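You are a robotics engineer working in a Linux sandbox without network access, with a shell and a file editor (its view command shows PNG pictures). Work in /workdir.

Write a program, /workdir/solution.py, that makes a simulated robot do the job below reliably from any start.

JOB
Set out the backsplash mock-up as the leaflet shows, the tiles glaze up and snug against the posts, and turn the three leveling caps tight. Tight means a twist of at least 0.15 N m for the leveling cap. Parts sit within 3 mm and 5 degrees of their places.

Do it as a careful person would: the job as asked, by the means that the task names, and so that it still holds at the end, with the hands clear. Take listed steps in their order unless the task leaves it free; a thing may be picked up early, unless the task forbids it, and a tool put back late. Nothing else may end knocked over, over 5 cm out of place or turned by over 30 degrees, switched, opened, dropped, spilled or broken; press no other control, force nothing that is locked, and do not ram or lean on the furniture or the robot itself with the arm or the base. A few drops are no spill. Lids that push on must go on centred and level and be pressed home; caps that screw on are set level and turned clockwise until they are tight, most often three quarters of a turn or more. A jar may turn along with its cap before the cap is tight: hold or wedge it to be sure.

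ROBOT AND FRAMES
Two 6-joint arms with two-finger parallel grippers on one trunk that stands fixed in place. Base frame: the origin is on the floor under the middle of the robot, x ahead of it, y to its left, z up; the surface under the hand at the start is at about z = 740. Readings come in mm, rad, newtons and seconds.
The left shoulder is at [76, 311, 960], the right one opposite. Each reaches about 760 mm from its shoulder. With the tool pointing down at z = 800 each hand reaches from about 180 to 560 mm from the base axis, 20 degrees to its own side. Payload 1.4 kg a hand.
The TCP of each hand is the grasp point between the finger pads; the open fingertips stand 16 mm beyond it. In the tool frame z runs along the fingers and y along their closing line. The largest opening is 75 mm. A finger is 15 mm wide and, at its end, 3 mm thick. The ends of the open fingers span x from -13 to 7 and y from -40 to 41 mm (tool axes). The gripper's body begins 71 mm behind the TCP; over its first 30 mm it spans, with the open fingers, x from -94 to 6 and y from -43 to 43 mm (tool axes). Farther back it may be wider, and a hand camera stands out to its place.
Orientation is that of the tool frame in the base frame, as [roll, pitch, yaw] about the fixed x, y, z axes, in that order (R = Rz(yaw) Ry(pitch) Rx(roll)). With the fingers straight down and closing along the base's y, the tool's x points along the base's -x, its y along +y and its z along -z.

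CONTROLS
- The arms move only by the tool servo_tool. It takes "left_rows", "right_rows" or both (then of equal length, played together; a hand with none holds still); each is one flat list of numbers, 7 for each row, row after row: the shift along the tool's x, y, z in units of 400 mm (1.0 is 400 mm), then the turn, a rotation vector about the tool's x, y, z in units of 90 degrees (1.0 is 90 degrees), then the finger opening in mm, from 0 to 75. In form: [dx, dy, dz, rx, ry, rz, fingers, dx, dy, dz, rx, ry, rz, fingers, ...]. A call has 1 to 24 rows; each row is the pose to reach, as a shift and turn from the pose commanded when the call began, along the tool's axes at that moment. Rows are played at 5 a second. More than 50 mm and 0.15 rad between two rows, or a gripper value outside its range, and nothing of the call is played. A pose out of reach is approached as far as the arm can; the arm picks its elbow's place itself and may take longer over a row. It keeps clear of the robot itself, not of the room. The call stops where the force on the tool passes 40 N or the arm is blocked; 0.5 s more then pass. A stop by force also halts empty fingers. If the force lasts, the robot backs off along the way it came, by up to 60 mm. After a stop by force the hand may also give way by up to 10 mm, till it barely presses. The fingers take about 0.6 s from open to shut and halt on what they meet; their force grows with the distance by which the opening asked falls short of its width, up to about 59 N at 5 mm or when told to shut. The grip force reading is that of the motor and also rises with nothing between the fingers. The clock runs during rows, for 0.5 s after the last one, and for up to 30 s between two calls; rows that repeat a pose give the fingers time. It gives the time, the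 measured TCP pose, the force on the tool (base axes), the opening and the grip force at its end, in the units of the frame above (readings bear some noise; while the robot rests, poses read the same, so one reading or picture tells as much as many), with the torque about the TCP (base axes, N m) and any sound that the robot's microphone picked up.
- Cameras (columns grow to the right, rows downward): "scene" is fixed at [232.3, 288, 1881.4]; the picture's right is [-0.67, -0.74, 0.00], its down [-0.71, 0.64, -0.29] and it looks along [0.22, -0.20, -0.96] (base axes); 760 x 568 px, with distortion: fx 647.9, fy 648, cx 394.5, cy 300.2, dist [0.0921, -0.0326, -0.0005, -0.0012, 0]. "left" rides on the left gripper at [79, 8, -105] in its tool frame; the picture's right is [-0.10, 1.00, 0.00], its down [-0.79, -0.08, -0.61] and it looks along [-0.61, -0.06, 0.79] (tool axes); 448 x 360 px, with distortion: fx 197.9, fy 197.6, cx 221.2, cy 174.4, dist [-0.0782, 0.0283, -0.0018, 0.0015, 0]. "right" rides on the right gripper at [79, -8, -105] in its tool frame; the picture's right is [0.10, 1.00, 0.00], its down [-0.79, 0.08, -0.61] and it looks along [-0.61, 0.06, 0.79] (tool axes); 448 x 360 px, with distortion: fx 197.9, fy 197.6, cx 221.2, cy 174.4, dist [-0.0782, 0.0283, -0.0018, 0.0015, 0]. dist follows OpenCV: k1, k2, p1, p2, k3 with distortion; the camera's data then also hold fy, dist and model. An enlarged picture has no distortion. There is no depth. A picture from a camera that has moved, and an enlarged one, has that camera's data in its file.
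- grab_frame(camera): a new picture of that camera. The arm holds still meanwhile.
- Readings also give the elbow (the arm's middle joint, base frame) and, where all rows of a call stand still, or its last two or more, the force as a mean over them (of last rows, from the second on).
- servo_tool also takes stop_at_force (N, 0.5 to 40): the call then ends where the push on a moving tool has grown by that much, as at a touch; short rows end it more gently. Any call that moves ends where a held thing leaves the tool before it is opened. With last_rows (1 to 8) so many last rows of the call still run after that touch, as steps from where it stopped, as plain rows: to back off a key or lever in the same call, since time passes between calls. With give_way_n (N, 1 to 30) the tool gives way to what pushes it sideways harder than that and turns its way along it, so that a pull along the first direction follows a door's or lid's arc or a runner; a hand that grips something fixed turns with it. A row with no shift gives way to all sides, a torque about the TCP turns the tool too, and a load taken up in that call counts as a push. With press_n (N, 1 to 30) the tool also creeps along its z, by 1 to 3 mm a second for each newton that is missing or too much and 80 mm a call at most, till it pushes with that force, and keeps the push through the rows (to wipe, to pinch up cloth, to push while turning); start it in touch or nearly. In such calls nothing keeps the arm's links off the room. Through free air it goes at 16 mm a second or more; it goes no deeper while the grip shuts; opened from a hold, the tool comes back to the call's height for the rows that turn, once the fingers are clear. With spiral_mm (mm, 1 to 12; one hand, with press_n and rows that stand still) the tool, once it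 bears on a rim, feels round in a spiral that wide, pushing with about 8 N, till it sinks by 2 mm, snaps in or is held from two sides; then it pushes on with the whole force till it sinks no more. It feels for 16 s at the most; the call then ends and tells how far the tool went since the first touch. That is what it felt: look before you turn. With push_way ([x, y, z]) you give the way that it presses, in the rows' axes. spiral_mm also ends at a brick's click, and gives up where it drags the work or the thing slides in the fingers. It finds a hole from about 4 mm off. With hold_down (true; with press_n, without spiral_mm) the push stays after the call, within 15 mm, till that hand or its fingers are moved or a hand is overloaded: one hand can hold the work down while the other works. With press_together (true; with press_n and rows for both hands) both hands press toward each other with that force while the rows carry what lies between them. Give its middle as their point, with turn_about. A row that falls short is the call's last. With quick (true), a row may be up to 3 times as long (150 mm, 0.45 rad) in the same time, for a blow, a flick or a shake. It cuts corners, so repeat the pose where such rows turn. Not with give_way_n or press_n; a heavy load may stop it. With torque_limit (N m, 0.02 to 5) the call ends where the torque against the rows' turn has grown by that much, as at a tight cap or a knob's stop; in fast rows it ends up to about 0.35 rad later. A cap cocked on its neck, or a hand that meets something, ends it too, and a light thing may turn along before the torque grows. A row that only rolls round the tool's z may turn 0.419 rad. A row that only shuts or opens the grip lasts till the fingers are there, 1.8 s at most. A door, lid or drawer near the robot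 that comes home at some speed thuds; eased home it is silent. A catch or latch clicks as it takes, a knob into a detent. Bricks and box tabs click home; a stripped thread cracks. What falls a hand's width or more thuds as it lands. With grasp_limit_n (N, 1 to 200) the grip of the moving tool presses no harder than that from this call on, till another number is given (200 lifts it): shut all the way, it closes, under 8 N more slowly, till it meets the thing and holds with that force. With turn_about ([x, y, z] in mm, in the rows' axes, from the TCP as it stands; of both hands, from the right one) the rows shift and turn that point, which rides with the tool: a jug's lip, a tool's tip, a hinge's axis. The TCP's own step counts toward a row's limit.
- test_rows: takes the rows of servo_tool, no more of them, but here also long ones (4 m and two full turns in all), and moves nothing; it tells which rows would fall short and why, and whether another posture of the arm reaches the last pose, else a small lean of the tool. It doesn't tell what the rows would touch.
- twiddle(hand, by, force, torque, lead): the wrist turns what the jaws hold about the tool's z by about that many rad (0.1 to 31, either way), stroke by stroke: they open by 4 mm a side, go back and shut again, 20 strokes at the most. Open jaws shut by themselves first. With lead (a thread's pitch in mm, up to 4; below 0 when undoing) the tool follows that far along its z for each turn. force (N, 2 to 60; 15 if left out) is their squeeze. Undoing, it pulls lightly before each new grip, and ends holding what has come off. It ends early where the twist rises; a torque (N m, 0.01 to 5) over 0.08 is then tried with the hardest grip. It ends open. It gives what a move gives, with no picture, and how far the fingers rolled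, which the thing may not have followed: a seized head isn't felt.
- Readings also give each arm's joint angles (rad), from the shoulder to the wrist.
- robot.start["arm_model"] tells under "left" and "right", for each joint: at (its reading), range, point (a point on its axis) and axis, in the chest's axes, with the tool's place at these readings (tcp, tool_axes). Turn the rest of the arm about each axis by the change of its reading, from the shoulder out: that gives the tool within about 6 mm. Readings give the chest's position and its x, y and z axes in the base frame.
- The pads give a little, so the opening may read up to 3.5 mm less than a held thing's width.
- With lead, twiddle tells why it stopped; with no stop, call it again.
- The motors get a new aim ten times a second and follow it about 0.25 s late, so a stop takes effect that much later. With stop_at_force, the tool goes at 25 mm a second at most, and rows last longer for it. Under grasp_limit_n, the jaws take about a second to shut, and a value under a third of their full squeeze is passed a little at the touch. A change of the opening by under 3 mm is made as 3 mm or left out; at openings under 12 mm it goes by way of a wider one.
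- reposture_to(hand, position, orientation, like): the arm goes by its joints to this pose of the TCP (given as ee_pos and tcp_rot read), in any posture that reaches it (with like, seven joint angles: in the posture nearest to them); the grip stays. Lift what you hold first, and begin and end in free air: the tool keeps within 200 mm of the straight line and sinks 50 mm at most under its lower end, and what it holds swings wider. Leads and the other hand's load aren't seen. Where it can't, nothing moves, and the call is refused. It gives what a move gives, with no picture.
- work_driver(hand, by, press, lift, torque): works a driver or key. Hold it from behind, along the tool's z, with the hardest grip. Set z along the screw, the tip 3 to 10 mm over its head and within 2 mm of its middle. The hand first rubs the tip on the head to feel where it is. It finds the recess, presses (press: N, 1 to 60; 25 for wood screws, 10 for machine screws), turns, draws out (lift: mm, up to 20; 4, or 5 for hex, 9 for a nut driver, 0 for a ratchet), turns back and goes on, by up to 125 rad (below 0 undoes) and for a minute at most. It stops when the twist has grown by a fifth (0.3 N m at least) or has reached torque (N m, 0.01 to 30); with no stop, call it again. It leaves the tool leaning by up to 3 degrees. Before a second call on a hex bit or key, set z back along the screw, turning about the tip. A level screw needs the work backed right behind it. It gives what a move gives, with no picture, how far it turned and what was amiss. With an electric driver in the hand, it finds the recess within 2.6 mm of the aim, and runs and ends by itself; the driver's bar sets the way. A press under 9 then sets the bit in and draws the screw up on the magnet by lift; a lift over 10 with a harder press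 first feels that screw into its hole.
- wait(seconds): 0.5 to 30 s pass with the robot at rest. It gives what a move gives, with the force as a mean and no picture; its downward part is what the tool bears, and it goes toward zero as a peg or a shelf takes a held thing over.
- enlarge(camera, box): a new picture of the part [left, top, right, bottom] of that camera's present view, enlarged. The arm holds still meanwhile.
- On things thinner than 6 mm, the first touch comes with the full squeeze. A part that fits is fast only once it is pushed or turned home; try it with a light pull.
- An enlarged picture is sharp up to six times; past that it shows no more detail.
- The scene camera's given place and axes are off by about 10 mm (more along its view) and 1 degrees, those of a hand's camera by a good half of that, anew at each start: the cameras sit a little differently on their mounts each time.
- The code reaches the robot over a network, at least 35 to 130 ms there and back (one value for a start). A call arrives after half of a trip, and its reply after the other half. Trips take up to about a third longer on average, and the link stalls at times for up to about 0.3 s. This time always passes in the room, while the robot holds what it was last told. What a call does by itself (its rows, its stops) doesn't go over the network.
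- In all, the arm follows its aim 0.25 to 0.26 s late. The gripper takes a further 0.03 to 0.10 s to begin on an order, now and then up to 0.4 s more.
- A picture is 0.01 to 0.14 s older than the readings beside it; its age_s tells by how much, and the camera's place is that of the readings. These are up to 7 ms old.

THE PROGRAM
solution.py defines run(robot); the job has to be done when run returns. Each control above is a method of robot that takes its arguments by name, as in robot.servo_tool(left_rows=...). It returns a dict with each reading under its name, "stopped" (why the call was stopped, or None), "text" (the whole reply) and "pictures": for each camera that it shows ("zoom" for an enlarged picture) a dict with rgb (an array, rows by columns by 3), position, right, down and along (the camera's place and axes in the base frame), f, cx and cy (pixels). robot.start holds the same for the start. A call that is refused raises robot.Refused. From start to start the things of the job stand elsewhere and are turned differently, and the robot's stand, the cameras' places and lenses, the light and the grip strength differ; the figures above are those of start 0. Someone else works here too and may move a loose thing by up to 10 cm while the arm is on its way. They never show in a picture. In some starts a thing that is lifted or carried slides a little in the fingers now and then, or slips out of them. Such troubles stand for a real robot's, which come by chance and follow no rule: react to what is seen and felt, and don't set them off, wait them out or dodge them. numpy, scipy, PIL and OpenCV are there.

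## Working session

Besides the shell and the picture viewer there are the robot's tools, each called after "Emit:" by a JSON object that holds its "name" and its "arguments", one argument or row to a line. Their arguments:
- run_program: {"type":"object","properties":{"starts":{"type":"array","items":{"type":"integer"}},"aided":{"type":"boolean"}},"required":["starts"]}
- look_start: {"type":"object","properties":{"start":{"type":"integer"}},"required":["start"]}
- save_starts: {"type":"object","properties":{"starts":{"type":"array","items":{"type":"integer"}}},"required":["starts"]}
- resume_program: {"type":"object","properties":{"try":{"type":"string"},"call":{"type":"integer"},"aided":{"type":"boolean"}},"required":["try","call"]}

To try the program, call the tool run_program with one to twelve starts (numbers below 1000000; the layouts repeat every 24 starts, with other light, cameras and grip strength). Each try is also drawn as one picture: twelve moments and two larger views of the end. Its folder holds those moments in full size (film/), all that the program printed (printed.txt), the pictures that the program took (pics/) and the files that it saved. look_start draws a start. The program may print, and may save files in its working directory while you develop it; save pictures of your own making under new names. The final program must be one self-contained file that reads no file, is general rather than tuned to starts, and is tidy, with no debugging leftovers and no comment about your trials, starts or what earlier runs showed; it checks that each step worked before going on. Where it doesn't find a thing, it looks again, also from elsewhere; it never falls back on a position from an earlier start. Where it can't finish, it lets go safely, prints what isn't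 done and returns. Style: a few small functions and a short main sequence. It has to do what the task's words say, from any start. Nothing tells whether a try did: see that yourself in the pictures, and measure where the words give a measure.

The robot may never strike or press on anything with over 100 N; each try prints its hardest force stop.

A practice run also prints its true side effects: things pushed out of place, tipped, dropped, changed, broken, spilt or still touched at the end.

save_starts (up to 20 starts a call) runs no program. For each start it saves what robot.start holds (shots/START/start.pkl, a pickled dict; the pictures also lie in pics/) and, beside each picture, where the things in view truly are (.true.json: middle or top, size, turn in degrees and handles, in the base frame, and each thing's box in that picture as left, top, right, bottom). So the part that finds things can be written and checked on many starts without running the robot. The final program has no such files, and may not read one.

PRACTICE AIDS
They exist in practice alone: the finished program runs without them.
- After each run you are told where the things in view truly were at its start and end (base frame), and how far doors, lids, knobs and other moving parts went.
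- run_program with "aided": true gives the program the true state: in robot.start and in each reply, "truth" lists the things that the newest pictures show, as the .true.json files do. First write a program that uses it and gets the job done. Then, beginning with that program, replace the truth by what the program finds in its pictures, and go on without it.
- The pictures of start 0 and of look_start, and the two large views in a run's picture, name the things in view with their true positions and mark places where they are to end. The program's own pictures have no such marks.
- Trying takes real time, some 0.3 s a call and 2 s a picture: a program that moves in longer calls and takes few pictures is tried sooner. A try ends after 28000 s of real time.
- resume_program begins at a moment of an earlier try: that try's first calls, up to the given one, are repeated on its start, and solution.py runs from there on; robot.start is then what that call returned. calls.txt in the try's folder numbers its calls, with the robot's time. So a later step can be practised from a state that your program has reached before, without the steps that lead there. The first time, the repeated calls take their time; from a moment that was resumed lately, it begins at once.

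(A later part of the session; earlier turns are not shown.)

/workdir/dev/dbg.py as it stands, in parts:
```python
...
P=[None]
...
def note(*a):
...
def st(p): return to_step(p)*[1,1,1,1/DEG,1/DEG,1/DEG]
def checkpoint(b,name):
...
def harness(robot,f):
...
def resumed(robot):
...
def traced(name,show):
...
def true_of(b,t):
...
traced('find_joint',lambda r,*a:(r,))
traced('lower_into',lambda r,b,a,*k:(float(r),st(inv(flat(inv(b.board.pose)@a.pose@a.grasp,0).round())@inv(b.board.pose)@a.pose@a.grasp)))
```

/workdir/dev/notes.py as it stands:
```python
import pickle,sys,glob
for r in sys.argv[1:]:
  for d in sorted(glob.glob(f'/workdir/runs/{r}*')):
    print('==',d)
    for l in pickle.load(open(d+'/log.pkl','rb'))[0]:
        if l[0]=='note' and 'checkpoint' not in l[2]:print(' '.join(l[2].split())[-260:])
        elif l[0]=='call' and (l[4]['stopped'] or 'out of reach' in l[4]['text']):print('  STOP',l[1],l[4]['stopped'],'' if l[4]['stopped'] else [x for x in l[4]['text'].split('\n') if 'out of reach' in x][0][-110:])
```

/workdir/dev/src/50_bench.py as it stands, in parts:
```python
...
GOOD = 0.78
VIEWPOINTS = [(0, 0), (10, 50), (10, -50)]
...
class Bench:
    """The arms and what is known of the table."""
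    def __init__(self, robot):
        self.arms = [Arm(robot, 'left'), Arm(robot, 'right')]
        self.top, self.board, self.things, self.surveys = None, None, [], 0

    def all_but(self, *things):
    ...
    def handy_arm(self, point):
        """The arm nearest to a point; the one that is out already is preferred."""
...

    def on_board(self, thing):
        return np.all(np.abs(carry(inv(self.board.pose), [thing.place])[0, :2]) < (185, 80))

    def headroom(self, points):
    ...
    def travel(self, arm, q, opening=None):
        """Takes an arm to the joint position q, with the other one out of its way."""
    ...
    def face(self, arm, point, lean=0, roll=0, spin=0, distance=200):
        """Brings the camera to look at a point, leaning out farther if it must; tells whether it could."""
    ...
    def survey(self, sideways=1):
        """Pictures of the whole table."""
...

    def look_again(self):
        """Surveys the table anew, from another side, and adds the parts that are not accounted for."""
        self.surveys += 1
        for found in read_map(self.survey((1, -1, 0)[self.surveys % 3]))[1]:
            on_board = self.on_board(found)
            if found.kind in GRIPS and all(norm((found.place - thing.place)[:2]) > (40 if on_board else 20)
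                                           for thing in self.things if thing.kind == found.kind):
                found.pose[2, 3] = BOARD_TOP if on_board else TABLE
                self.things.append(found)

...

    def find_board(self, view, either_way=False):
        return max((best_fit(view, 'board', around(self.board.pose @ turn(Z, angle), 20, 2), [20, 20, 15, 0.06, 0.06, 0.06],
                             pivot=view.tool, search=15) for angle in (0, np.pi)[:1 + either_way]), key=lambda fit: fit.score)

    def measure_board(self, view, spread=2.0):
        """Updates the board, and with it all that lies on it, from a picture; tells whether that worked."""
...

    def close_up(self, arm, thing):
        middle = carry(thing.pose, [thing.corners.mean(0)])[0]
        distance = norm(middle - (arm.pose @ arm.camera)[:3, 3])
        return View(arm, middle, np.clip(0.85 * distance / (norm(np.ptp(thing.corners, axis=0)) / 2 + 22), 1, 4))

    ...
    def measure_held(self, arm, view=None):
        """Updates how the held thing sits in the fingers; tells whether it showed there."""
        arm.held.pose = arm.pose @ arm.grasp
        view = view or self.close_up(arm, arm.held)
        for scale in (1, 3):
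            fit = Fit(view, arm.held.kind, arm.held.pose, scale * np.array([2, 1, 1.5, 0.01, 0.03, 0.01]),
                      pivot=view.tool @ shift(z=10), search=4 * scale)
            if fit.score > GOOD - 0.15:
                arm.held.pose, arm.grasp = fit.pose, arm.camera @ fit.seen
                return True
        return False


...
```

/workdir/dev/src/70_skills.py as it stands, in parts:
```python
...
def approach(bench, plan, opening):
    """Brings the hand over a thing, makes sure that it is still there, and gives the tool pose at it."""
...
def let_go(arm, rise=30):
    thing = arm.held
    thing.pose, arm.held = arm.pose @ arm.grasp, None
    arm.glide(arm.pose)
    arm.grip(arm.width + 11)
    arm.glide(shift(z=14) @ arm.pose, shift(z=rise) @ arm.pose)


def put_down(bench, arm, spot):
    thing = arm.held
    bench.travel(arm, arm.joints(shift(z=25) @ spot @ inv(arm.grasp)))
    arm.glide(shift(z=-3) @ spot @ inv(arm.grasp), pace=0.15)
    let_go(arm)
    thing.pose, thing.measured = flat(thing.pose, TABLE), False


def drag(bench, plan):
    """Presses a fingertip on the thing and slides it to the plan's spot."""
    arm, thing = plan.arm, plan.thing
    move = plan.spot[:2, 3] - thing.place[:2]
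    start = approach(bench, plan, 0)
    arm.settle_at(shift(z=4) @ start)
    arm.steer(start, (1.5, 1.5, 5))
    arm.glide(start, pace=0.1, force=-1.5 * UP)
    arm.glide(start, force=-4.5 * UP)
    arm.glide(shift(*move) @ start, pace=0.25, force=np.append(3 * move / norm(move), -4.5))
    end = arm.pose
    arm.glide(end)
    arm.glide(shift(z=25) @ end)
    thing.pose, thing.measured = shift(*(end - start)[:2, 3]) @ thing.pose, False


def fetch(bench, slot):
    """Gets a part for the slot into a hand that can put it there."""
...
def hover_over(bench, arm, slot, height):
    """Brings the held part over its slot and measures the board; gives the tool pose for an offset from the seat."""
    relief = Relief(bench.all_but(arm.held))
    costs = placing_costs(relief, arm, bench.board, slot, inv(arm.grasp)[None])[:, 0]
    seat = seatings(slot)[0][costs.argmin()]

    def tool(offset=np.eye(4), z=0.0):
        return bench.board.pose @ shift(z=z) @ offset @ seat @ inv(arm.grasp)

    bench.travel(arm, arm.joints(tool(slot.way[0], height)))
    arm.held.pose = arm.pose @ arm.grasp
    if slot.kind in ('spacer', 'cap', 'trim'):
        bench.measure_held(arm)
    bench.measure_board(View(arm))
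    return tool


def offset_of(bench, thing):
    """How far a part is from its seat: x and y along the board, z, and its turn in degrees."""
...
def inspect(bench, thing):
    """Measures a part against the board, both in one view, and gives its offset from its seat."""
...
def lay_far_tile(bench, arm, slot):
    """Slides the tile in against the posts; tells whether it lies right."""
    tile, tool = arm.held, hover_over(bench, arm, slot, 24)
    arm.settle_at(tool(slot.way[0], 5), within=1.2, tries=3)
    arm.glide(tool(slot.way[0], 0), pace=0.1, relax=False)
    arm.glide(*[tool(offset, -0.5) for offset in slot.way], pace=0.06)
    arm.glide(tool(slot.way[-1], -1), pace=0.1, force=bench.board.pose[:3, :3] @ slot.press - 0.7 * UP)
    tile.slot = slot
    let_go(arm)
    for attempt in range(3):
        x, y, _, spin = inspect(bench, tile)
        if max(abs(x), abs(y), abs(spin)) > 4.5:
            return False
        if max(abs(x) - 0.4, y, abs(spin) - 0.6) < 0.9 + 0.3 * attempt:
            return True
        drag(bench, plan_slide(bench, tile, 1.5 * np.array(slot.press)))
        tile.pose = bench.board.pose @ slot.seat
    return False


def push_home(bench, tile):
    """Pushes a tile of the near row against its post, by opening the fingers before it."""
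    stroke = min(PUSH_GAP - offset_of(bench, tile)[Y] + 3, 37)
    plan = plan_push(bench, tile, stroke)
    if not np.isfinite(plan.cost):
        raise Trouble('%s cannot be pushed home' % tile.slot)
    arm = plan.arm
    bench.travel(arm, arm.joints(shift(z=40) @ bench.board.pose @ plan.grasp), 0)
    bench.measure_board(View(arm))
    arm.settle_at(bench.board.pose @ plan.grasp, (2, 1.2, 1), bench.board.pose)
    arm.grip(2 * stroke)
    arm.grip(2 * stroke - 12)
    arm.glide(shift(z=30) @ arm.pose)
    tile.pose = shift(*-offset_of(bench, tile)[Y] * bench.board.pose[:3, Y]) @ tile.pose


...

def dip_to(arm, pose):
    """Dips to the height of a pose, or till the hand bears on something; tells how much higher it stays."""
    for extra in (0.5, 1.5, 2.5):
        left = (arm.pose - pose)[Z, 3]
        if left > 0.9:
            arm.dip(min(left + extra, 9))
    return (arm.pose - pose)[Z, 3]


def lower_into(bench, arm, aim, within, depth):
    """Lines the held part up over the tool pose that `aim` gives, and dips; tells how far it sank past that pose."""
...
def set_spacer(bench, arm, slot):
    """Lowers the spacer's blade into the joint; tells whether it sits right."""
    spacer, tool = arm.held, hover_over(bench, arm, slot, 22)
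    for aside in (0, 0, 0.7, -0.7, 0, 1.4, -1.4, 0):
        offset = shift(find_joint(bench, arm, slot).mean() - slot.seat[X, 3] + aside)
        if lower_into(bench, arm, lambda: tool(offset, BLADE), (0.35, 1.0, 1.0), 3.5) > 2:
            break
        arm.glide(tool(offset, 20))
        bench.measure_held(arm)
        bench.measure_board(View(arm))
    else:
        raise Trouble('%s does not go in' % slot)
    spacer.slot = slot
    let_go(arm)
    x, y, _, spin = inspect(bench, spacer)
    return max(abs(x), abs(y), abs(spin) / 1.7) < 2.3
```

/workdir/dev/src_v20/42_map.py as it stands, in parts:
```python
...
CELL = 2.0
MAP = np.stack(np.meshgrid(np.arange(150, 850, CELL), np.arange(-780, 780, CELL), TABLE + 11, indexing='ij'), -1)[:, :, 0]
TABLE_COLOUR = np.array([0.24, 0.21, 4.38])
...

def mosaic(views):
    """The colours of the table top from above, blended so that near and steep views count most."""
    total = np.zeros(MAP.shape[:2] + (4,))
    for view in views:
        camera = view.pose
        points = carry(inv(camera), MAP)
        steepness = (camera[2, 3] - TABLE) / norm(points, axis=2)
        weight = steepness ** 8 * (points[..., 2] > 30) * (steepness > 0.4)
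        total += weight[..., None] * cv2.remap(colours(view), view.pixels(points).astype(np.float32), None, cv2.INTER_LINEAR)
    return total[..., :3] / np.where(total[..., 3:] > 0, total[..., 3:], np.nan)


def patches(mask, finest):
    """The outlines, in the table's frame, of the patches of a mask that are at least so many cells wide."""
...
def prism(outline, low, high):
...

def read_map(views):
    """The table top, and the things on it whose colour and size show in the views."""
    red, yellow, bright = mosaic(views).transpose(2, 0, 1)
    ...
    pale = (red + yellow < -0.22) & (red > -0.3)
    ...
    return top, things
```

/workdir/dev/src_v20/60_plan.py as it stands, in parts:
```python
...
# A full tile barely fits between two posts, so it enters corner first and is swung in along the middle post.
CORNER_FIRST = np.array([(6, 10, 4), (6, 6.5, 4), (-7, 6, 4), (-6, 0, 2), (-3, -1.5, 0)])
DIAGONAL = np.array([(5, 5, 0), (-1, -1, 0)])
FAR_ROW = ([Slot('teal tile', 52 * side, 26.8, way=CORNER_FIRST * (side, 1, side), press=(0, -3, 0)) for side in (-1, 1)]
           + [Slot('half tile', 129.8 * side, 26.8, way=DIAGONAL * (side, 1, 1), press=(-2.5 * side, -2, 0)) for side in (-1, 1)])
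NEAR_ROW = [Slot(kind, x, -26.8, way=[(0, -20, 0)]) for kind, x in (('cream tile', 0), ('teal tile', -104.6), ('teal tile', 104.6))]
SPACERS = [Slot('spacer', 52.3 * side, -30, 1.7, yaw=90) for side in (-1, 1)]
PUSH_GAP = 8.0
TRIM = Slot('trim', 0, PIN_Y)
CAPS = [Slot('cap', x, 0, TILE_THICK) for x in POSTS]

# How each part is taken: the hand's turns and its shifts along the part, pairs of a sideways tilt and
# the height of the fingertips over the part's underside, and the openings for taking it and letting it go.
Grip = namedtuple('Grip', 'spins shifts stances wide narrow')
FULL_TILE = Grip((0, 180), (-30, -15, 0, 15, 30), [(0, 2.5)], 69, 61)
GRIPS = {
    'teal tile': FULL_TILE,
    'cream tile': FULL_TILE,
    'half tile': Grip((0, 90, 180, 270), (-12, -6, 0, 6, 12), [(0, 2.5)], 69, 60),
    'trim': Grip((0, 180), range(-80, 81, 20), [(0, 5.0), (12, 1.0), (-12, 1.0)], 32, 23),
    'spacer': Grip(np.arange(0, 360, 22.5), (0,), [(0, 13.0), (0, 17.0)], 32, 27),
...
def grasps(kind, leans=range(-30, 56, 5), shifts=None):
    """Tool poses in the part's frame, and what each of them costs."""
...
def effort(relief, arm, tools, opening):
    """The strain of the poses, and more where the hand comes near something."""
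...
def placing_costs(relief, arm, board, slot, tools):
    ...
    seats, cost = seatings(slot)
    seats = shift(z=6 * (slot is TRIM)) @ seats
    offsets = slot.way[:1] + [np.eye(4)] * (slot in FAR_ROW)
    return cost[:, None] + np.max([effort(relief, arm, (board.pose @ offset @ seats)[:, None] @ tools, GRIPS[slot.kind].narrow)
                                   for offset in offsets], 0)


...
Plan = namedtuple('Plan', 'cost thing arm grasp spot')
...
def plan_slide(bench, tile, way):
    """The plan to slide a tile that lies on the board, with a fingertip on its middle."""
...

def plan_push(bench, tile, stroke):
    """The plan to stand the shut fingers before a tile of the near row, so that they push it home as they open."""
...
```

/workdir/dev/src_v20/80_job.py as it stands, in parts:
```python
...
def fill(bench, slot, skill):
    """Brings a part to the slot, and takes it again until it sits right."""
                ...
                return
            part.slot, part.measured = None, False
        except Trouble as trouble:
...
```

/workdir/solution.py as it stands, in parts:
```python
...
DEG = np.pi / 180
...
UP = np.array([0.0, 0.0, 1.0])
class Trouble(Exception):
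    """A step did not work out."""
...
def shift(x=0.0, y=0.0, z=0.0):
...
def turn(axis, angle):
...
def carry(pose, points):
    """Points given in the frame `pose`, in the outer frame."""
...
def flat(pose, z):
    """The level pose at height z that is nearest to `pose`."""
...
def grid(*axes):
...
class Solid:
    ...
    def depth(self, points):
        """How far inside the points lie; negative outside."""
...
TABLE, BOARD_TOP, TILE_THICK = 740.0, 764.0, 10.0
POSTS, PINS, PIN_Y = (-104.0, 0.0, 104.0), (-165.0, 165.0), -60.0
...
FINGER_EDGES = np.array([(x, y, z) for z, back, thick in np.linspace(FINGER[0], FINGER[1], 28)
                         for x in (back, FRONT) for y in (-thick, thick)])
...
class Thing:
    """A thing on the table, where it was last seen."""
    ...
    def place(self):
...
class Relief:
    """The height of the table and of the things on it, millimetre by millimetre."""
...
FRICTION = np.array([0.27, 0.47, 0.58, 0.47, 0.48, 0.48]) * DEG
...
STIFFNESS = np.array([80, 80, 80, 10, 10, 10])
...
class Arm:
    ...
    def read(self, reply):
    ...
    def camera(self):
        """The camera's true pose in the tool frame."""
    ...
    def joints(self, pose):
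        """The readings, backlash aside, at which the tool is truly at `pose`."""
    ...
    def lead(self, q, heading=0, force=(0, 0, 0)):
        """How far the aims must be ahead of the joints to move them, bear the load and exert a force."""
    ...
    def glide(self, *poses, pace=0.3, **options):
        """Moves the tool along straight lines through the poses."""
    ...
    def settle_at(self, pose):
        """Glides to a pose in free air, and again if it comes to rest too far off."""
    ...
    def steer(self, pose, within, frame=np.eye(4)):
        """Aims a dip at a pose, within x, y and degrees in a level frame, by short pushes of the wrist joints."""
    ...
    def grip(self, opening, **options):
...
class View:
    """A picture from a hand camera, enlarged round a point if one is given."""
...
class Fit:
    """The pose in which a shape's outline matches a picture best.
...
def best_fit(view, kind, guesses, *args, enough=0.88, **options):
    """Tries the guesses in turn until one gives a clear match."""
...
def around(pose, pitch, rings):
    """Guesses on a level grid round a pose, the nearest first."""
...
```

View /tmp/m.png

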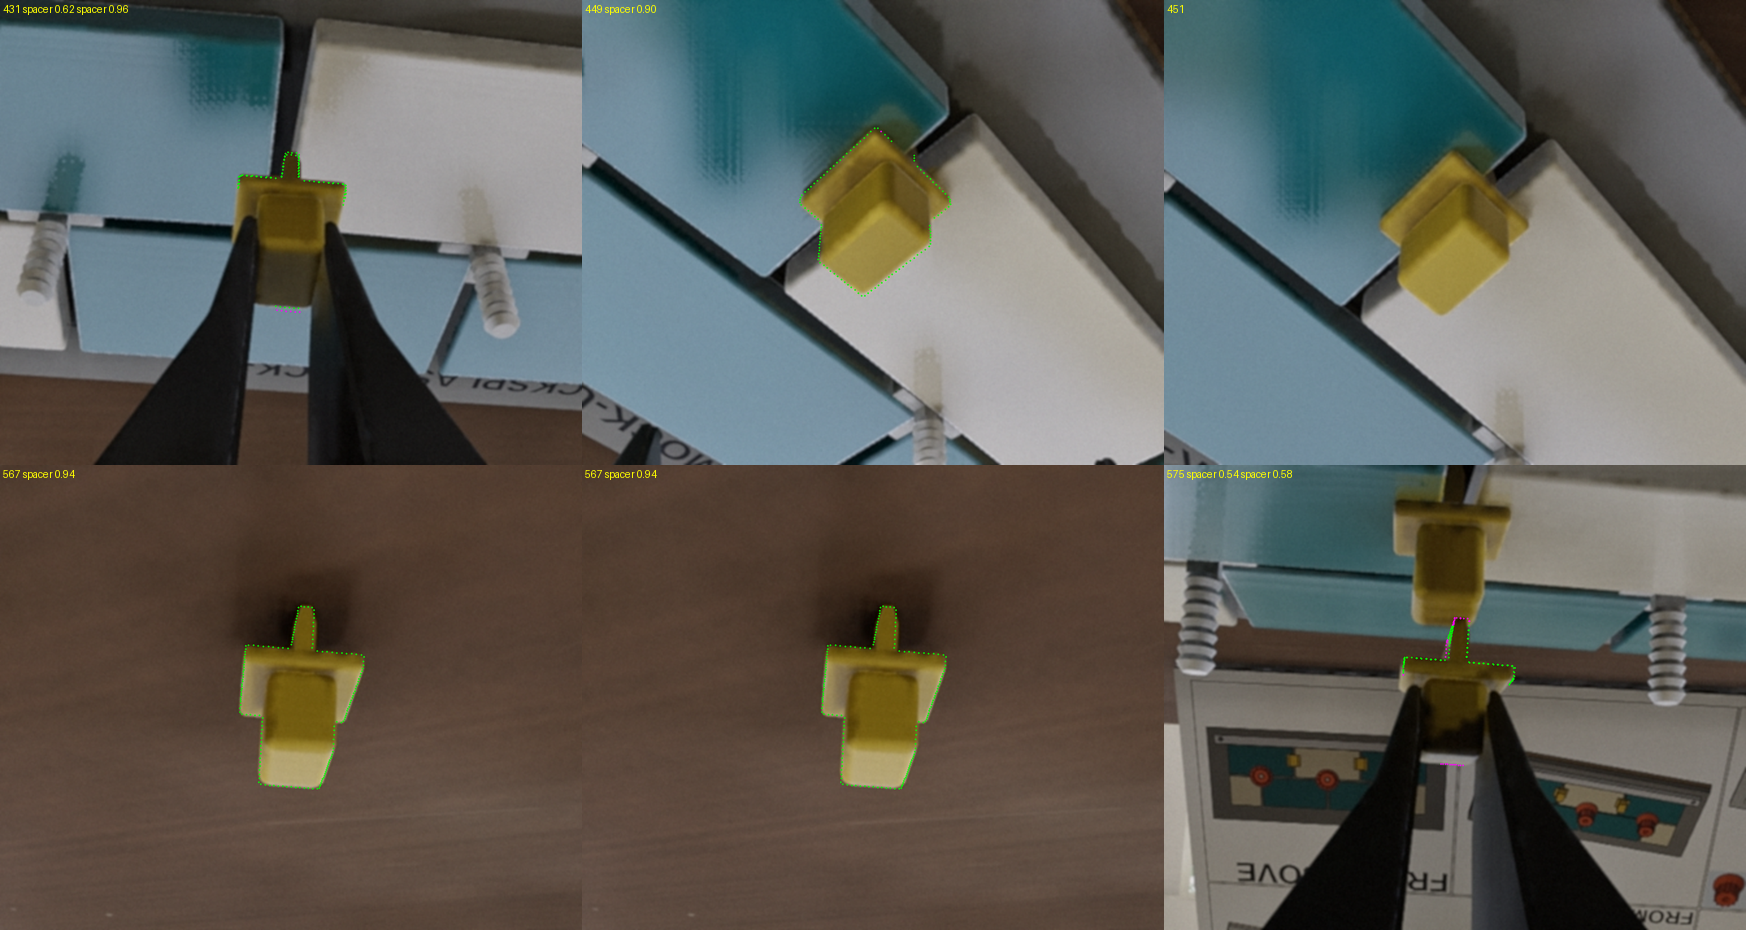

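```bash
cd /workdir/dev; python3 - <<'E'
# ---- map: split into parts finder and table reader
p='src/42_map.py';s=open(p).read()
s=s.replace("np.arange(-780, 780, CELL), TABLE + 11, indexing='ij')","np.arange(-780, 780, CELL), 11, indexing='ij')")
s=s.replace('''def mosaic(views):
    """The colours of the table top from above, blended so that near and steep views count most."""''','''def mosaic(views, floor):
    """The colours of what lies on a level, from above, blended so that near and steep views count most."""''')
s=s.replace("points = carry(inv(camera), MAP)\n        steepness = (camera[2, 3] - TABLE)","points = carry(inv(camera), MAP + floor * UP)\n        steepness = (camera[2, 3] - floor)")
s=s.replace("    return total[..., :3] / np.where(total[..., 3:] > 0, total[..., 3:], np.nan)","    return (total[..., :3] / np.where(total[..., 3:] > 0, total[..., 3:], np.nan)).transpose(2, 0, 1)")
a=s.index("def read_map")
s=s[:a]+'''def spot_things(views, floor, known=()):
    """The things on a level whose colour and size show in the views, apart from the known ones."""
    red, yellow, bright = mosaic(views, floor)
    pale = (red + yellow < -0.22) & (red > -0.3)
    found = []
    for kind, mask, lengths, widths in (
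            ('board', pale & (bright > 0.2), (310, 430), (125, 210)),
            ('teal tile', (red < -0.3) & (yellow < -0.1), (82, 125), (38, 72)),
            ('cream tile', pale & (bright > 0.66), (84, 116), (38, 64)),
            ('half tile', pale & (bright > 0.66), (39, 62), (37, 60)),
            ('trim', (red + yellow < -0.25) & (bright > 0.66), (310, 375), (6, 28)),
            ('spacer', (yellow - red > 0.3) & (yellow > 0.1) & (bright > 0.2), (14, 55), (11, 40)),
            ('cap', (red > 0.12) & (red + yellow > 0.25), (28, 85), (24, 55)),
            ('block', (yellow - red > 0.08) & (red > -0.16) & (yellow < 0.22) & (bright > 0.35), (60, 120), (28, 70))):
        mask = cv2.morphologyEx(np.uint8(mask), cv2.MORPH_CLOSE, np.ones((5, 5) if kind == 'block' else (1, 1)))
        for tile in known:
            if 'tile' in tile.kind and tile.slot and kind not in ('spacer', 'cap'):
                cells = (carry(tile.pose, tile.corners) - MAP[0, 0])[:, 1::-1] / CELL
                cv2.fillConvexPoly(mask, cv2.convexHull(np.int32(cells.round())), 0)
        for patch in patches(mask, 21 if kind == 'board' else 3):
            middle, size, angle = cv2.minAreaRect(patch)
            pose = shift(*middle, BOARD_TOP if kind == 'board' else floor) @ turn(Z, (angle + 90 * (size[1] > size[0])) * DEG)
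            sized = lengths[0] < max(size) + CELL < lengths[1] and widths[0] < min(size) + CELL < widths[1]
            if (sized and cv2.contourArea(patch) > 0.55 * size[0] * size[1]
                    and all(norm(thing.place[:2] - middle) > 24 for thing in known if thing.kind == kind)
                    and all(thing.solids[0].depth(pose[:3, 3] + 9 * UP) < 0 for thing in known if thing.kind == 'leaflet')):
                found.append(Thing(kind, pose))
    return found


def read_map(views):
    """The table top, and the things on it."""
    red, yellow, bright = mosaic(views, TABLE)
    brown = (np.abs(red) < 0.11) & (np.abs(yellow) < 0.16) & (bright < 0.4)
    top = prism(max(patches(brown, 15), key=cv2.contourArea), 0, 2000)
    leaflets = [Thing('leaflet', np.eye(4), [prism(patch, TABLE, TABLE + 300)])
                for patch in patches((red + yellow < -0.2) | (red + yellow > 0.25), 11)
                if patch[:, 0].max() > 800 and patch[:, 0].min() > 600 and np.ptp(patch[:, 1]) > 150]
    return top, leaflets + [thing for thing in spot_things(views, TABLE, leaflets) if top.depth(thing.place) > 10]
'''
open(p,'w').write(s)

p='src/50_bench.py';s=open(p).read()
s=s.replace('''    def on_board(self, thing):
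        return np.all(np.abs(carry(inv(self.board.pose), [thing.place])[0, :2]) < (185, 80))
''','''    def on_board(self, thing, margin=0):
        return np.all(np.abs(carry(inv(self.board.pose), [thing.place])[0, :2]) < (185 + margin, 80 + margin))
''')
s=s.replace("self.top, self.board, self.things, self.surveys = None, None, [], 0","self.top, self.board, self.things, self.surveys = None, None, [], 0\n        self.lost_on_board = set()")
a=s.index("    def look_again");b=s.index("    def find_board")
s=s[:a]+'''    def strangers(self, views, known):
        """The parts in the views, on the table or on the board, that are not among the known ones."""
        return [thing for floor in (TABLE, BOARD_TOP) for thing in spot_things(views, floor, known)
                if thing.kind in GRIPS and self.top.depth(thing.place) > 10
                and (self.on_board(thing) if floor > TABLE else not self.on_board(thing, 5))]

    def look_again(self):
        """Surveys the table anew, from another side, and adds the parts that are not accounted for."""
        self.surveys += 1
        self.things += self.strangers(self.survey((1, -1, 0)[self.surveys % 3]), self.things)

    def examine(self, thing):
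        """Measures a thing that lies about, or near where it was, from several sides if need be; else forgets it."""
        if self.on_board(thing, 10):
            self.lost_on_board.add(thing.kind)
        for lean, spin in VIEWPOINTS + VIEWPOINTS[:1]:
            arm = self.handy_arm(thing.place)
            if self.face(arm, thing.place, lean, 0, spin, 250 if thing.kind == 'trim' else 190):
                if self.measure(arm, thing, afresh=True):
                    return True
                near = [found for found in self.strangers([View(arm)], self.all_but(thing)) if found.kind == thing.kind]
                thing.pose = min(near + [thing] * (not near), key=lambda found: norm(found.place - thing.place)).pose
        self.things.remove(thing)
        return False

    def loose(self, kind):
        """The measured parts of a kind that are not yet in place; only those on the board if some lie there."""
        for look in range(5):
            if look:
                self.look_again()
            things = [thing for thing in self.things if thing.kind == kind and not thing.slot]
            things = [thing for thing in things if self.on_board(thing)] or things
            things = [thing for thing in things if thing.measured or self.examine(thing)]
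            if sum(thing.kind == kind for thing in self.things) >= sum(slot.kind == kind for slot in SLOTS):
                self.lost_on_board.discard(kind)
            if things and kind not in self.lost_on_board:
                return things
        raise Trouble('a %s cannot be found' % kind)

'''+s[b:]
a=s.index("    def close_up")
s=s[:a]+'''    def close_up(self, arm, thing, margin=22):
        middle = carry(thing.pose, [thing.corners.mean(0)])[0]
        distance = norm(middle - (arm.pose @ arm.camera)[:3, 3])
        return View(arm, middle, np.clip(0.85 * distance / (norm(np.ptp(thing.corners, axis=0)) / 2 + margin), 1, 4))

    def measure(self, arm, thing, afresh=False):
        """Updates a thing that lies about from a close picture; tells whether it was there."""
        view, others = self.close_up(arm, thing), self.all_but(thing)
        if not afresh:
            fit = Fit(view, thing.kind, thing.pose, [1.5 if thing.kind == 'trim' else 8, 8, 1.5, 0.015, 0.015, 0.1], None, others, 7)
        else:
            guesses = resting_poses(thing, BOARD_TOP if self.on_board(thing) else TABLE)
            fit = best_fit(view, thing.kind, guesses, [8, 8, 2, 0.015, 0.015, 0.25], None, others, 10, enough=2)
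            if fit.score < 0.88 and self.on_board(thing, 40):
                guesses = [shift(z=6) @ guess for guess in ([*guesses, fit.pose] if thing.kind in ROUGH else around(guesses[0], 12, 2))]
                fit = best_fit(view, thing.kind, guesses + [fit.pose], [8, 8, 10, 0.15, 0.15, 0.25], None, others, 10)
        if fit.score > GOOD:
            thing.pose, thing.measured = at_rest(fit.pose, thing), True
        return fit.score > GOOD

    def measure_held(self, arm):
        """Updates how the held thing sits in the fingers; tells whether it showed there."""
        arm.held.pose = arm.pose @ arm.grasp
        view = self.close_up(arm, arm.held)
        for scale in (1, 3):
            fit = Fit(view, arm.held.kind, arm.held.pose, scale * np.array([1.5, 1, 1.2, 0.01, 0.02, 0.01]),
                      pivot=view.tool @ shift(z=10), search=4 * scale)
            if fit.score > GOOD or fit.score > 0.55 and fit.hits.mean() > 0.8 and arm.held.kind in ROUGH:
                arm.held.pose, arm.grasp = fit.pose, arm.camera @ fit.seen
                return True
        return False


# How the parts that can topple lie when they have: the height of their middle, and their tilt.
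ROUGH = {'spacer': shift(z=9.0) @ turn(X, 106 * DEG) @ shift(z=-12.5), 'cap': shift(z=16.2) @ turn(X, 97.5 * DEG) @ shift(z=-17.5)}


def resting_poses(thing, floor):
    """The ways in which a thing may lie that look alike on the map."""
    if thing.kind not in ROUGH:
        return flat(thing.pose, floor) @ turn(Z, np.array([0, 90] if thing.kind == 'half tile' else [0]) * DEG)
    level = flat(thing.pose @ shift(z=thing.corners[:, Z].max() / 2), floor) @ turn(Z, np.arange(12) * 30 * DEG)
    return [*level[:6 if thing.kind == 'spacer' else 1], *(level @ ROUGH[thing.kind])]


def at_rest(pose, thing):
    """The measured pose of a thing, made level and set on the table or the board where it nearly is so."""
    if pose[Z, Z] > np.cos(2.5 * DEG):
        pose = flat(pose, pose[Z, 3])
    low = carry(pose, thing.corners)[:, Z].min()
    return shift(z=next((floor - low for floor in (TABLE, BOARD_TOP) if -8 < low - floor < 1), 0)) @ pose
'''
s=s.replace("ROUGH","TOPPLED").replace("# How the parts that can topple lie when they have: the height of their middle, and their tilt.","# How a part lies on its side, round the spot under its middle.")
open(p,'w').write(s)

p='src/60_plan.py';s=open(p).read()
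s=s.replace("CORNER_FIRST = np.array([(6, 10, 4),","CORNER_FIRST = np.array([(6, 13, 4),")
s=s.replace("('teal tile', -104.6), ('teal tile', 104.6)","('teal tile', -104.8), ('teal tile', 104.8)")
s=s.replace("for x in POSTS]\n\n# How each","for x in POSTS]\nSLOTS = FAR_ROW + NEAR_ROW + SPACERS + [TRIM] + CAPS\nPITCH, FIRST_TURN = 3.0, turn(Z, -60 * DEG)\n\n# How each")
s=s.replace("    offsets = slot.way[:1] + [np.eye(4)] * (slot in FAR_ROW)\n    return cost[:, None] + np.max([effort(relief, arm, (board.pose @ offset @ seats)[:, None] @ tools, GRIPS[slot.kind].narrow)\n                                   for offset in offsets], 0)",
"    stages = [slot.way[0] @ seats] + [seats] * (slot in FAR_ROW) + [seats @ FIRST_TURN] * (slot in CAPS)\n    return cost[:, None] + np.max([effort(relief, arm, (board.pose @ stage)[:, None] @ tools, GRIPS[slot.kind].narrow)\n                                   for stage in stages], 0)")
s=s.replace("seats = shift(z=6 * (slot is TRIM)) @ seats","seats = shift(z=6 * (slot is TRIM) + 11 * (slot in CAPS)) @ seats")
a=s.index("def plan_push")
s=s[:a]+'''def plan_push(bench, tile, stroke, aside):
    """The plan to stand the shut fingers before a tile of the near row, so that they push it home as they open."""
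    relief, plans = Relief(bench.all_but(tile)), []
    tools, cost = grasps(tile.kind, shifts=(0,))
    edges = carry(tools, FINGER_EDGES)
    touching = np.abs(edges[..., Z] - (TILE_THICK - PUSH_HEIGHT)) < 1.5
    middles = (np.where(touching, edges[..., X], -99).max(1) + np.where(touching, edges[..., X], 99).min(1)) / 2
    y = (inv(bench.board.pose) @ tile.pose)[Y, 3] - 25 - PUSH_GAP
    tools = bench.board.pose @ shift(tile.slot.seat[X, 3] + aside - middles, y, PUSH_HEIGHT) @ tools
    for arm in bench.arms:
        total = 3 * cost + np.maximum(effort(relief, arm, tools, 0), effort(relief, arm, tools, 2 * stroke))
        plans.append(Plan(total.min() + arm.is_parked / 2, tile, arm, inv(bench.board.pose) @ tools[total.argmin()], None))
    return min(plans, key=lambda plan: plan.cost)


def plan_turning(bench, cap):
    """The arm and its tool poses, in the frame of the cap's seat, for the longest clockwise stroke."""
    relief, plans = Relief(bench.all_but(cap)), []
    for lean in range(0, 46, 5):
        tools = turn(Z, -np.arange(72) * 10 * DEG) @ grasps('cap', leans=(lean,))[0][0]
        for arm in bench.arms:
            cost = np.max([effort(relief, arm, bench.board.pose @ cap.slot.seat @ shift(z=z) @ tools, GRIPS['cap'].wide)
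                           for z in (0, 12)], 0)
            for first, count in zip(*grid(range(36), range(4, 17))):
                total = cost[first:first + count].max() + lean / 50 + 12 / count + arm.is_parked / 3
                plans.append(Plan(total, cap, arm, tools[first:first + count], None))
    return min(plans, key=lambda plan: plan.cost)
'''
s=s.replace("PUSH_GAP = 8.0","PUSH_GAP, PUSH_HEIGHT = 7.0, 2.5")
open(p,'w').write(s)

p='src/70_skills.py';s=open(p).read()
s=s.replace('''    thing.pose, arm.held = arm.pose @ arm.grasp, None
    arm.glide(arm.pose)
    arm.grip(arm.width + 11)
''','''    thing.pose, arm.held = arm.pose @ arm.grasp, None
    arm.grip(arm.width + 11)
''')
s=s.replace('''pace=0.15)
    let_go(arm)''','''pace=0.15)
    arm.glide(arm.pose)
    let_go(arm)''')
s=s.replace('''    move = plan.spot[:2, 3] - thing.place[:2]
    start = approach(bench, plan, 0)
''','''    expected, start = thing.place, approach(bench, plan, 0)
    move = (plan.spot[:3, 3] - expected)[:2]
''')
s=s.replace('''    if slot.kind in ('spacer', 'cap', 'trim'):
        bench.measure_held(arm)
''','''    bench.measure_held(arm)
''').replace("    arm.held.pose = arm.pose @ arm.grasp\n    bench.measure_held(arm)","    bench.measure_held(arm)")
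s=s.replace('''    arm.settle_at(tool(slot.way[0], 5), within=1.2, tries=3)
''','''    arm.settle_at(tool(slot.way[0], 4))
    arm.steer(tool(slot.way[0], 3), (1.2, 1.2, 1), bench.board.pose)
''')
s=s.replace('''- 0.7 * UP)
    tile.slot = slot
''','''- 0.7 * UP)
    arm.glide(arm.pose)
    tile.slot = slot
''')
a=s.index("def push_home");b=s.index("def dip_to")
s=s[:a]+'''def push_home(bench, tile, aside):
    """Pushes a tile of the near row against its post, by opening the fingers before it."""
    short = -offset_of(bench, tile)[Y]
    stroke = min(PUSH_GAP + short + 5, 37.5)
    plan = plan_push(bench, tile, stroke, aside)
    if not np.isfinite(plan.cost):
        raise Trouble('%s cannot be pushed home' % tile.slot)
    arm = plan.arm
    bench.travel(arm, arm.joints(shift(z=40) @ bench.board.pose @ plan.grasp), 0)
    bench.measure_board(View(arm))
    arm.settle_at(bench.board.pose @ plan.grasp)
    arm.steer(bench.board.pose @ plan.grasp, (1, 1.5, 0.7), bench.board.pose)
    arm.grip(2 * stroke)
    arm.grip(2 * stroke - 16)
    arm.glide(shift(z=30) @ arm.pose)
    tile.pose = shift(*short * bench.board.pose[:3, Y]) @ tile.pose


def lay_near_tile(bench, arm, slot):
    """Lays the tile before its place, where the fingers have room, and pushes it home; tells whether it lies right."""
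    tile, tool = arm.held, hover_over(bench, arm, slot, 24)
    arm.settle_at(tool(slot.way[0], 2.5))
    bench.measure_held(arm)
    bench.measure_board(View(arm))
    arm.steer(tool(slot.way[0], 2), (0.35, 2, 0.8), bench.board.pose)
    tile.slot = slot
    let_go(arm)
    x, y, _, spin = inspect(bench, tile)
    if abs(x) > 1.3 or abs(spin) > 4:
        return False
    for attempt in range(4):
        push_home(bench, tile, np.clip(-3 * spin, -6, 6) * (attempt > 0))
        x, y, _, spin = inspect(bench, tile)
        if y > -0.9 and abs(spin) < 0.8:
            break
    if max(abs(x), abs(y), abs(spin)) < 1.7:
        return True
    drag(bench, plan_slide(bench, tile, (0, -22, 0)))
    return False


'''+s[b:]
s=s.replace("    return max(abs(x), abs(y), abs(spin) / 1.7) < 2.3\n","    return max(abs(x), abs(y), abs(spin) / 1.7) < 2.4\n")
s+='''

def height_of_cap(bench, arm, cap):
    """Measures how high the cap still is over its seat."""
    fit = Fit(bench.close_up(arm, cap), 'cap', cap.pose, [0.7, 0.7, 2, 0.005, 0.005, 0.01], search=4)
    height = np.clip((inv(bench.board.pose) @ (fit.pose if fit.score > 0.6 else cap.pose))[Z, 3] - TILE_THICK, 0, 14)
    cap.pose = bench.board.pose @ cap.slot.seat @ shift(z=height)
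    return height


def twist_on(arm):
    """The clockwise twist that the wrist exerts, beyond its friction."""
    lag = arm.aim - arm.q - arm.lead(arm.q)
    return (np.abs(lag[5]) - FRICTION[5]) * STIFFNESS[5] / abs(arm.pose[Z, Z])
'''
open(p,'w').write(s)
p='src/80_job.py';s=open(p).read()
s=s.replace("part.slot, part.measured = None, False","part.slot = None")
open(p,'w').write(s)
p='dbg.py';s=open(p).read()
s=s[:s.index("traced('lower_into'")]+'''traced('lower_into',lambda r,b,a,*k:(float(r),(inv(b.board.pose)@a.pose@a.grasp)[:3,3],st(inv(b.board.pose)@a.pose@a.grasp@inv(a.grasp)@inv(k[0]())@b.board.pose)[3:]))
_mh=Bench.measure_held
def _held(b,a):
    g=a.grasp;r=_mh(b,a);d=st(inv(g)@a.grasp)
    if not r or abs(d).max()>1.5:note('held',r,d)
    return r
Bench.measure_held=_held
'''
open(p,'w').write(s)
E
cat > p9.py <<'E'
def job(robot):
    b=resumed(robot)
    for slot in SPACERS[::-1]:fill(b,slot,set_spacer)
    checkpoint(b,'spacers')
    slot=TRIM;arm=fetch(b,slot);t=arm.held;tool=hover_over(b,arm,slot,25);note('grasp',st(arm.grasp))
    for k in range(7):
        n=P[0].n
        d=lower_into(b,arm,lambda:tool(z=10),(.6,.6,.2),4.5);View(arm);t.pose=arm.pose@arm.grasp
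        note('calls',P[0].n-n,'true-me',true_of(b,t),[x['foot_top_z'] for x in P[0].truth if 'trim' in x['name']],'e',(arm.aim-arm.q)/DEG)
        if k<6:arm.glide(tool(z=22),pace=.2);b.measure_held(arm);b.measure_board(View(arm))
def run(robot): harness(robot,job)
E
python3 build.py dbg.py ck=020_start0:tiles p9.py; python3 -m pyflakes ../solution.py 2>&1 | head; cat t16.py | head -30
```

```text
resume 020_start0 at call 418
python3.13: No module named pyflakes
from lib import *
import time
def offline(k):
    s=pickle.load(open(f'/workdir/shots/{k}/start.pkl','rb'));b=Bench(Fake(s));T={}
    for c in('scene','left','right'):
        d=json.load(open(f'/workdir/shots/{k}/pics/000_{c}.true.json'));d=d if isinstance(d,list) else d.get('things',d)
        for t in d:T[(t['name'],tuple(t['centre']))]=t
    b.things=truth({'truth':list(T.values())});b.board=[t for t in b.things if t.kind=='board'][0]
    for t in b.things:
        if t.kind=='spacer':t.pose=t.pose@turn(Z,90*DEG)
    b.things.append(Thing('block',shift(*(b.board.place[:2]+(40,-255)),740)))
    y=b.board.place[1];b.top=box((200,900),(y-620,y+620),(0,2000));return b
def desc(g):
    z=g[:3,2];return f'{np.degrees(np.arctan2(-g[2,0],-z[2])):.0f}/{norm(g[:2,3]+11*z[:2]):.0f}'
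if __name__=='__main__':
  for k in map(int,sys.argv[1:]):
    b=offline(k);t0=time.time();out=[]
    for slot in FAR_ROW+NEAR_ROW+SPACERS+[TRIM]+CAPS:
        p=min((plan_move(b,t,slot) for t in b.things if t.kind==slot.kind and not t.slot),key=lambda p:p.cost);t=p.thing
        o=f'{slot.kind[:4]}:'
        if not np.isfinite(p.cost):
            o+=f'FAR{min(norm(t.place[:2]-a.base[:2,3]) for a in b.arms):.0f}'
            tools,c=grasps(t.kind);o+=f'[{min((c+placing_costs(Relief(b.all_but(t)),a,b.board,slot,tools).min(0)).min() for a in b.arms):.1f}]'
        else:
            o+=f'{p.arm.side[0]}{p.cost:.1f}({desc(p.grasp)})'
            if p.spot is not None:
                t.pose=p.spot;p=plan_move(b,t,slot);o+=f'>{t.place[0]:.0f},{t.place[1]:.0f}>{p.arm.side[0]}{p.cost:.1f}({desc(p.grasp)})'+('' if p.spot is None else '!!')
            c=placing_costs(Relief(b.all_but(t)),p.arm,b.board,slot,p.grasp[None])[:,0];tl=seatings(slot)[1][c.argmin()]*6
            if tl:o+=f'T{tl:.0f}'
        t.pose=b.board.pose@slot.seat;t.slot=slot;out.append(o)
```

Emit:
{"name": "resume_program", "arguments": {
  "try": "020_start0",
  "call": 418,
  "aided": true
}}

```text
start 0: the program ran to its end; ended at 1084 s after 183 calls; force stops 0; side effects: tm trim is still touched; picture: runs/027_start0/film.png
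truly, at the start (base frame, mm): tile mock-up board middle [477.0, 31.0, 769.0], turned -95.0 degrees; cream half tile middle [697.0, -362.0, 745.0], turned -111.0 degrees; teal subway tile middle [284.0, 285.0, 745.0], turned -13.0 degrees; teal subway tile middle [610.0, 473.0, 745.0], turned -100.0 degrees; cream half tile middle [477.0, -342.0, 745.0], turned -80.0 degrees; teal subway tile middle [642.0, 271.0, 745.0], turned 9.0 degrees; cream subway tile middle [499.0, 312.0, 745.0], turned -57.0 degrees; teal subway tile middle [496.0, 516.0, 745.0], turned -154.0 degrees; joint spacer middle [687.0, -270.0, 752.0], turned -119.0 degrees; joint spacer middle [308.0, -391.0, 752.0], turned 157.0 degrees; edge trim middle [307.0, -77.0, 745.0], turned -102.0 degrees; leveling cap middle [391.0, -272.0, 757.0], turned 101.0 degrees; leveling cap middle [388.0, -363.0, 757.0], turned 162.0 degrees; leveling cap middle [407.0, -437.0, 757.0], turned -70.0 degrees
truly, at the end (base frame, mm): tile mock-up board middle [477.0, 31.0, 769.0], turned -95.0 degrees; cream half tile middle [492.0, -101.0, 769.0], turned -95.0 degrees; teal subway tile middle [460.0, 137.0, 769.0], turned 83.0 degrees; teal subway tile middle [441.0, -72.0, 769.0], turned -94.0 degrees; cream half tile middle [516.0, 157.0, 769.0], turned -95.0 degrees; teal subway tile middle [509.0, 80.0, 769.0], turned -95.0 degrees; cream subway tile middle [450.0, 33.0, 769.0], turned -96.0 degrees; teal subway tile middle [499.0, -23.0, 769.0], turned 85.0 degrees; joint spacer middle [453.0, 85.0, 778.0], turned -94.0 degrees; joint spacer middle [442.0, -20.0, 778.0], turned -95.0 degrees; edge trim middle [418.0, 34.0, 779.0], turned -96.0 degrees; leveling cap middle [391.0, -272.0, 757.0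], turned 101.0 degrees; leveling cap middle [388.0, -363.0, 757.0], turned 162.0 degrees; leveling cap middle [407.0, -437.0, 757.0], turned -70.0 degrees; leaflet middle [819.0, 38.0, 873.0], turned -90.0 degrees
calls 601 t 1084.0
```

```bash
cd /workdir/dev; python3 notes.py 027 | cut -c1-300
```

```text
== /workdir/runs/027_start0
[418 t0] resumed 0.00
[428 t838] pick spacer r c 0.08 lean 10 w 11.10 [ 0.4 0. -0.8 0. 0. 0. ]
[433 t845] find_joint [49.5 54.8]
[444 t860] lower_into 5.56 [ 54.1 -32.3 4.4] [-1.2 -0.4 -0. ]
[449 t866] inspect spacer [ 52. -30.] [ 0.8 -0.9 -0.1 0.3] true-me [ 0.9 -0.5 0.4 -0.3 0. ]
[461 t890] pick spacer r c 1.57 lean 45 w 10.80 [ 0.5 -0. 0.8 -0. -0.4 0. ]
[466 t897] find_joint [-55.3 -50.7]
[476 t911] lower_into -0.64 [-54.6 -29.7 10.6] [-0.5 0.8 0. ]
[480 t913] find_joint [-55.6 -50.9]
[487 t924] lower_into -0.78 [-55.3 -30.5 10.6] [-1.1 1.1 0. ]
[491 t926] find_joint [-55.8 -51.1]
[502 t941] lower_into 3.36 [-52.1 -30.5 6.5] [-0.7 0.2 0.1]
[509 t957] inspect spacer [-52. -30.] [0.1 2.1 0. 0.8] true-me [ 0.5 -0.7 0.3 -0.8 0. ]
[521 t990] pick trim l c 0.00 lean 5 w 13.20 [1.2 0. 1.3 0. 0.5 0. ]
[524 t993] grasp [ 2.2 0.6 22.2 -179.8 -0.6 8.8]
[532 t1004] lower_into -0.64 [ 0.1 -59.6 10.6] [-0.4 0. 0.1]
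[533 t1004] calls 9 true-me [ 1.1 0.4 -0.6 -0.1 0. ] [[774.0, 785.0]] e [-0.2 1.7 0.6 -0.3 -0.1 0.1]
[546 t1021] lower_into -1.05 [ 1.5 -58.5 11.1] [ 0.4 -0.4 -0.1]
[547 t1021] calls 11 true-me [ 0.6 0.4 -1.1 0.1 1. ] [[774.0, 785.0]] e [-0. 2. -0.1 0.2 -0.2 -0. ]
[556 t1033] lower_into -1.30 [ 0.5 -59. 11.3] [-0.1 -0. -0. ]
[557 t1033] calls 7 true-me [ 0.7 -0.1 -1.3 0. 0. ] [[774.0, 785.0]] e [-0.1 2. 0.4 0. 0.2 -0.2]
[566 t1044] lower_into -1.49 [ 1.3 -58.4 11.5] [ 0.1 -0.2 -0.1]
[567 t1044] calls 7 true-me [ 0.8 -0.6 -1.5 0.1 1. ] [[774.0, 785.0]] e [-0.1 2.1 0.3 0. 0.2 -0.2]
[576 t1056] lower_into -1.31 [ 1.4 -58.5 11.3] [ 0.1 -0.2 -0.1]
[577 t1056] calls 7 true-me [ 0.6 0.4 -1.3 0.1 1. ] [[774.0, 785.0]] e [-0.1 2.1 0.3 0.1 0.1 -0.2]
[591 t1074] lower_into -1.08 [ 0.9 -59. 11.1] [ 0.4 -0.2 -0.3]
[592 t1074] calls 12 true-me [ 0.3 -0.2 -3.1 -0.7 1. ] [[772.0, 786.0]] e [-0.1 2. 0.1 -0.6 0.2 -0.4]
[600 t1084] lower_into -1.43 [ 1.4 -59.3 11.4] [-0.2 -0.2 -0.2]
[601 t1084] calls 6 true-me [ 0.8 0.3 -1.4 -0.8 0. ] [[774.0, 785.0]] e [ 0.1 2.3 0.2 0. 0.4 -0.2]
```

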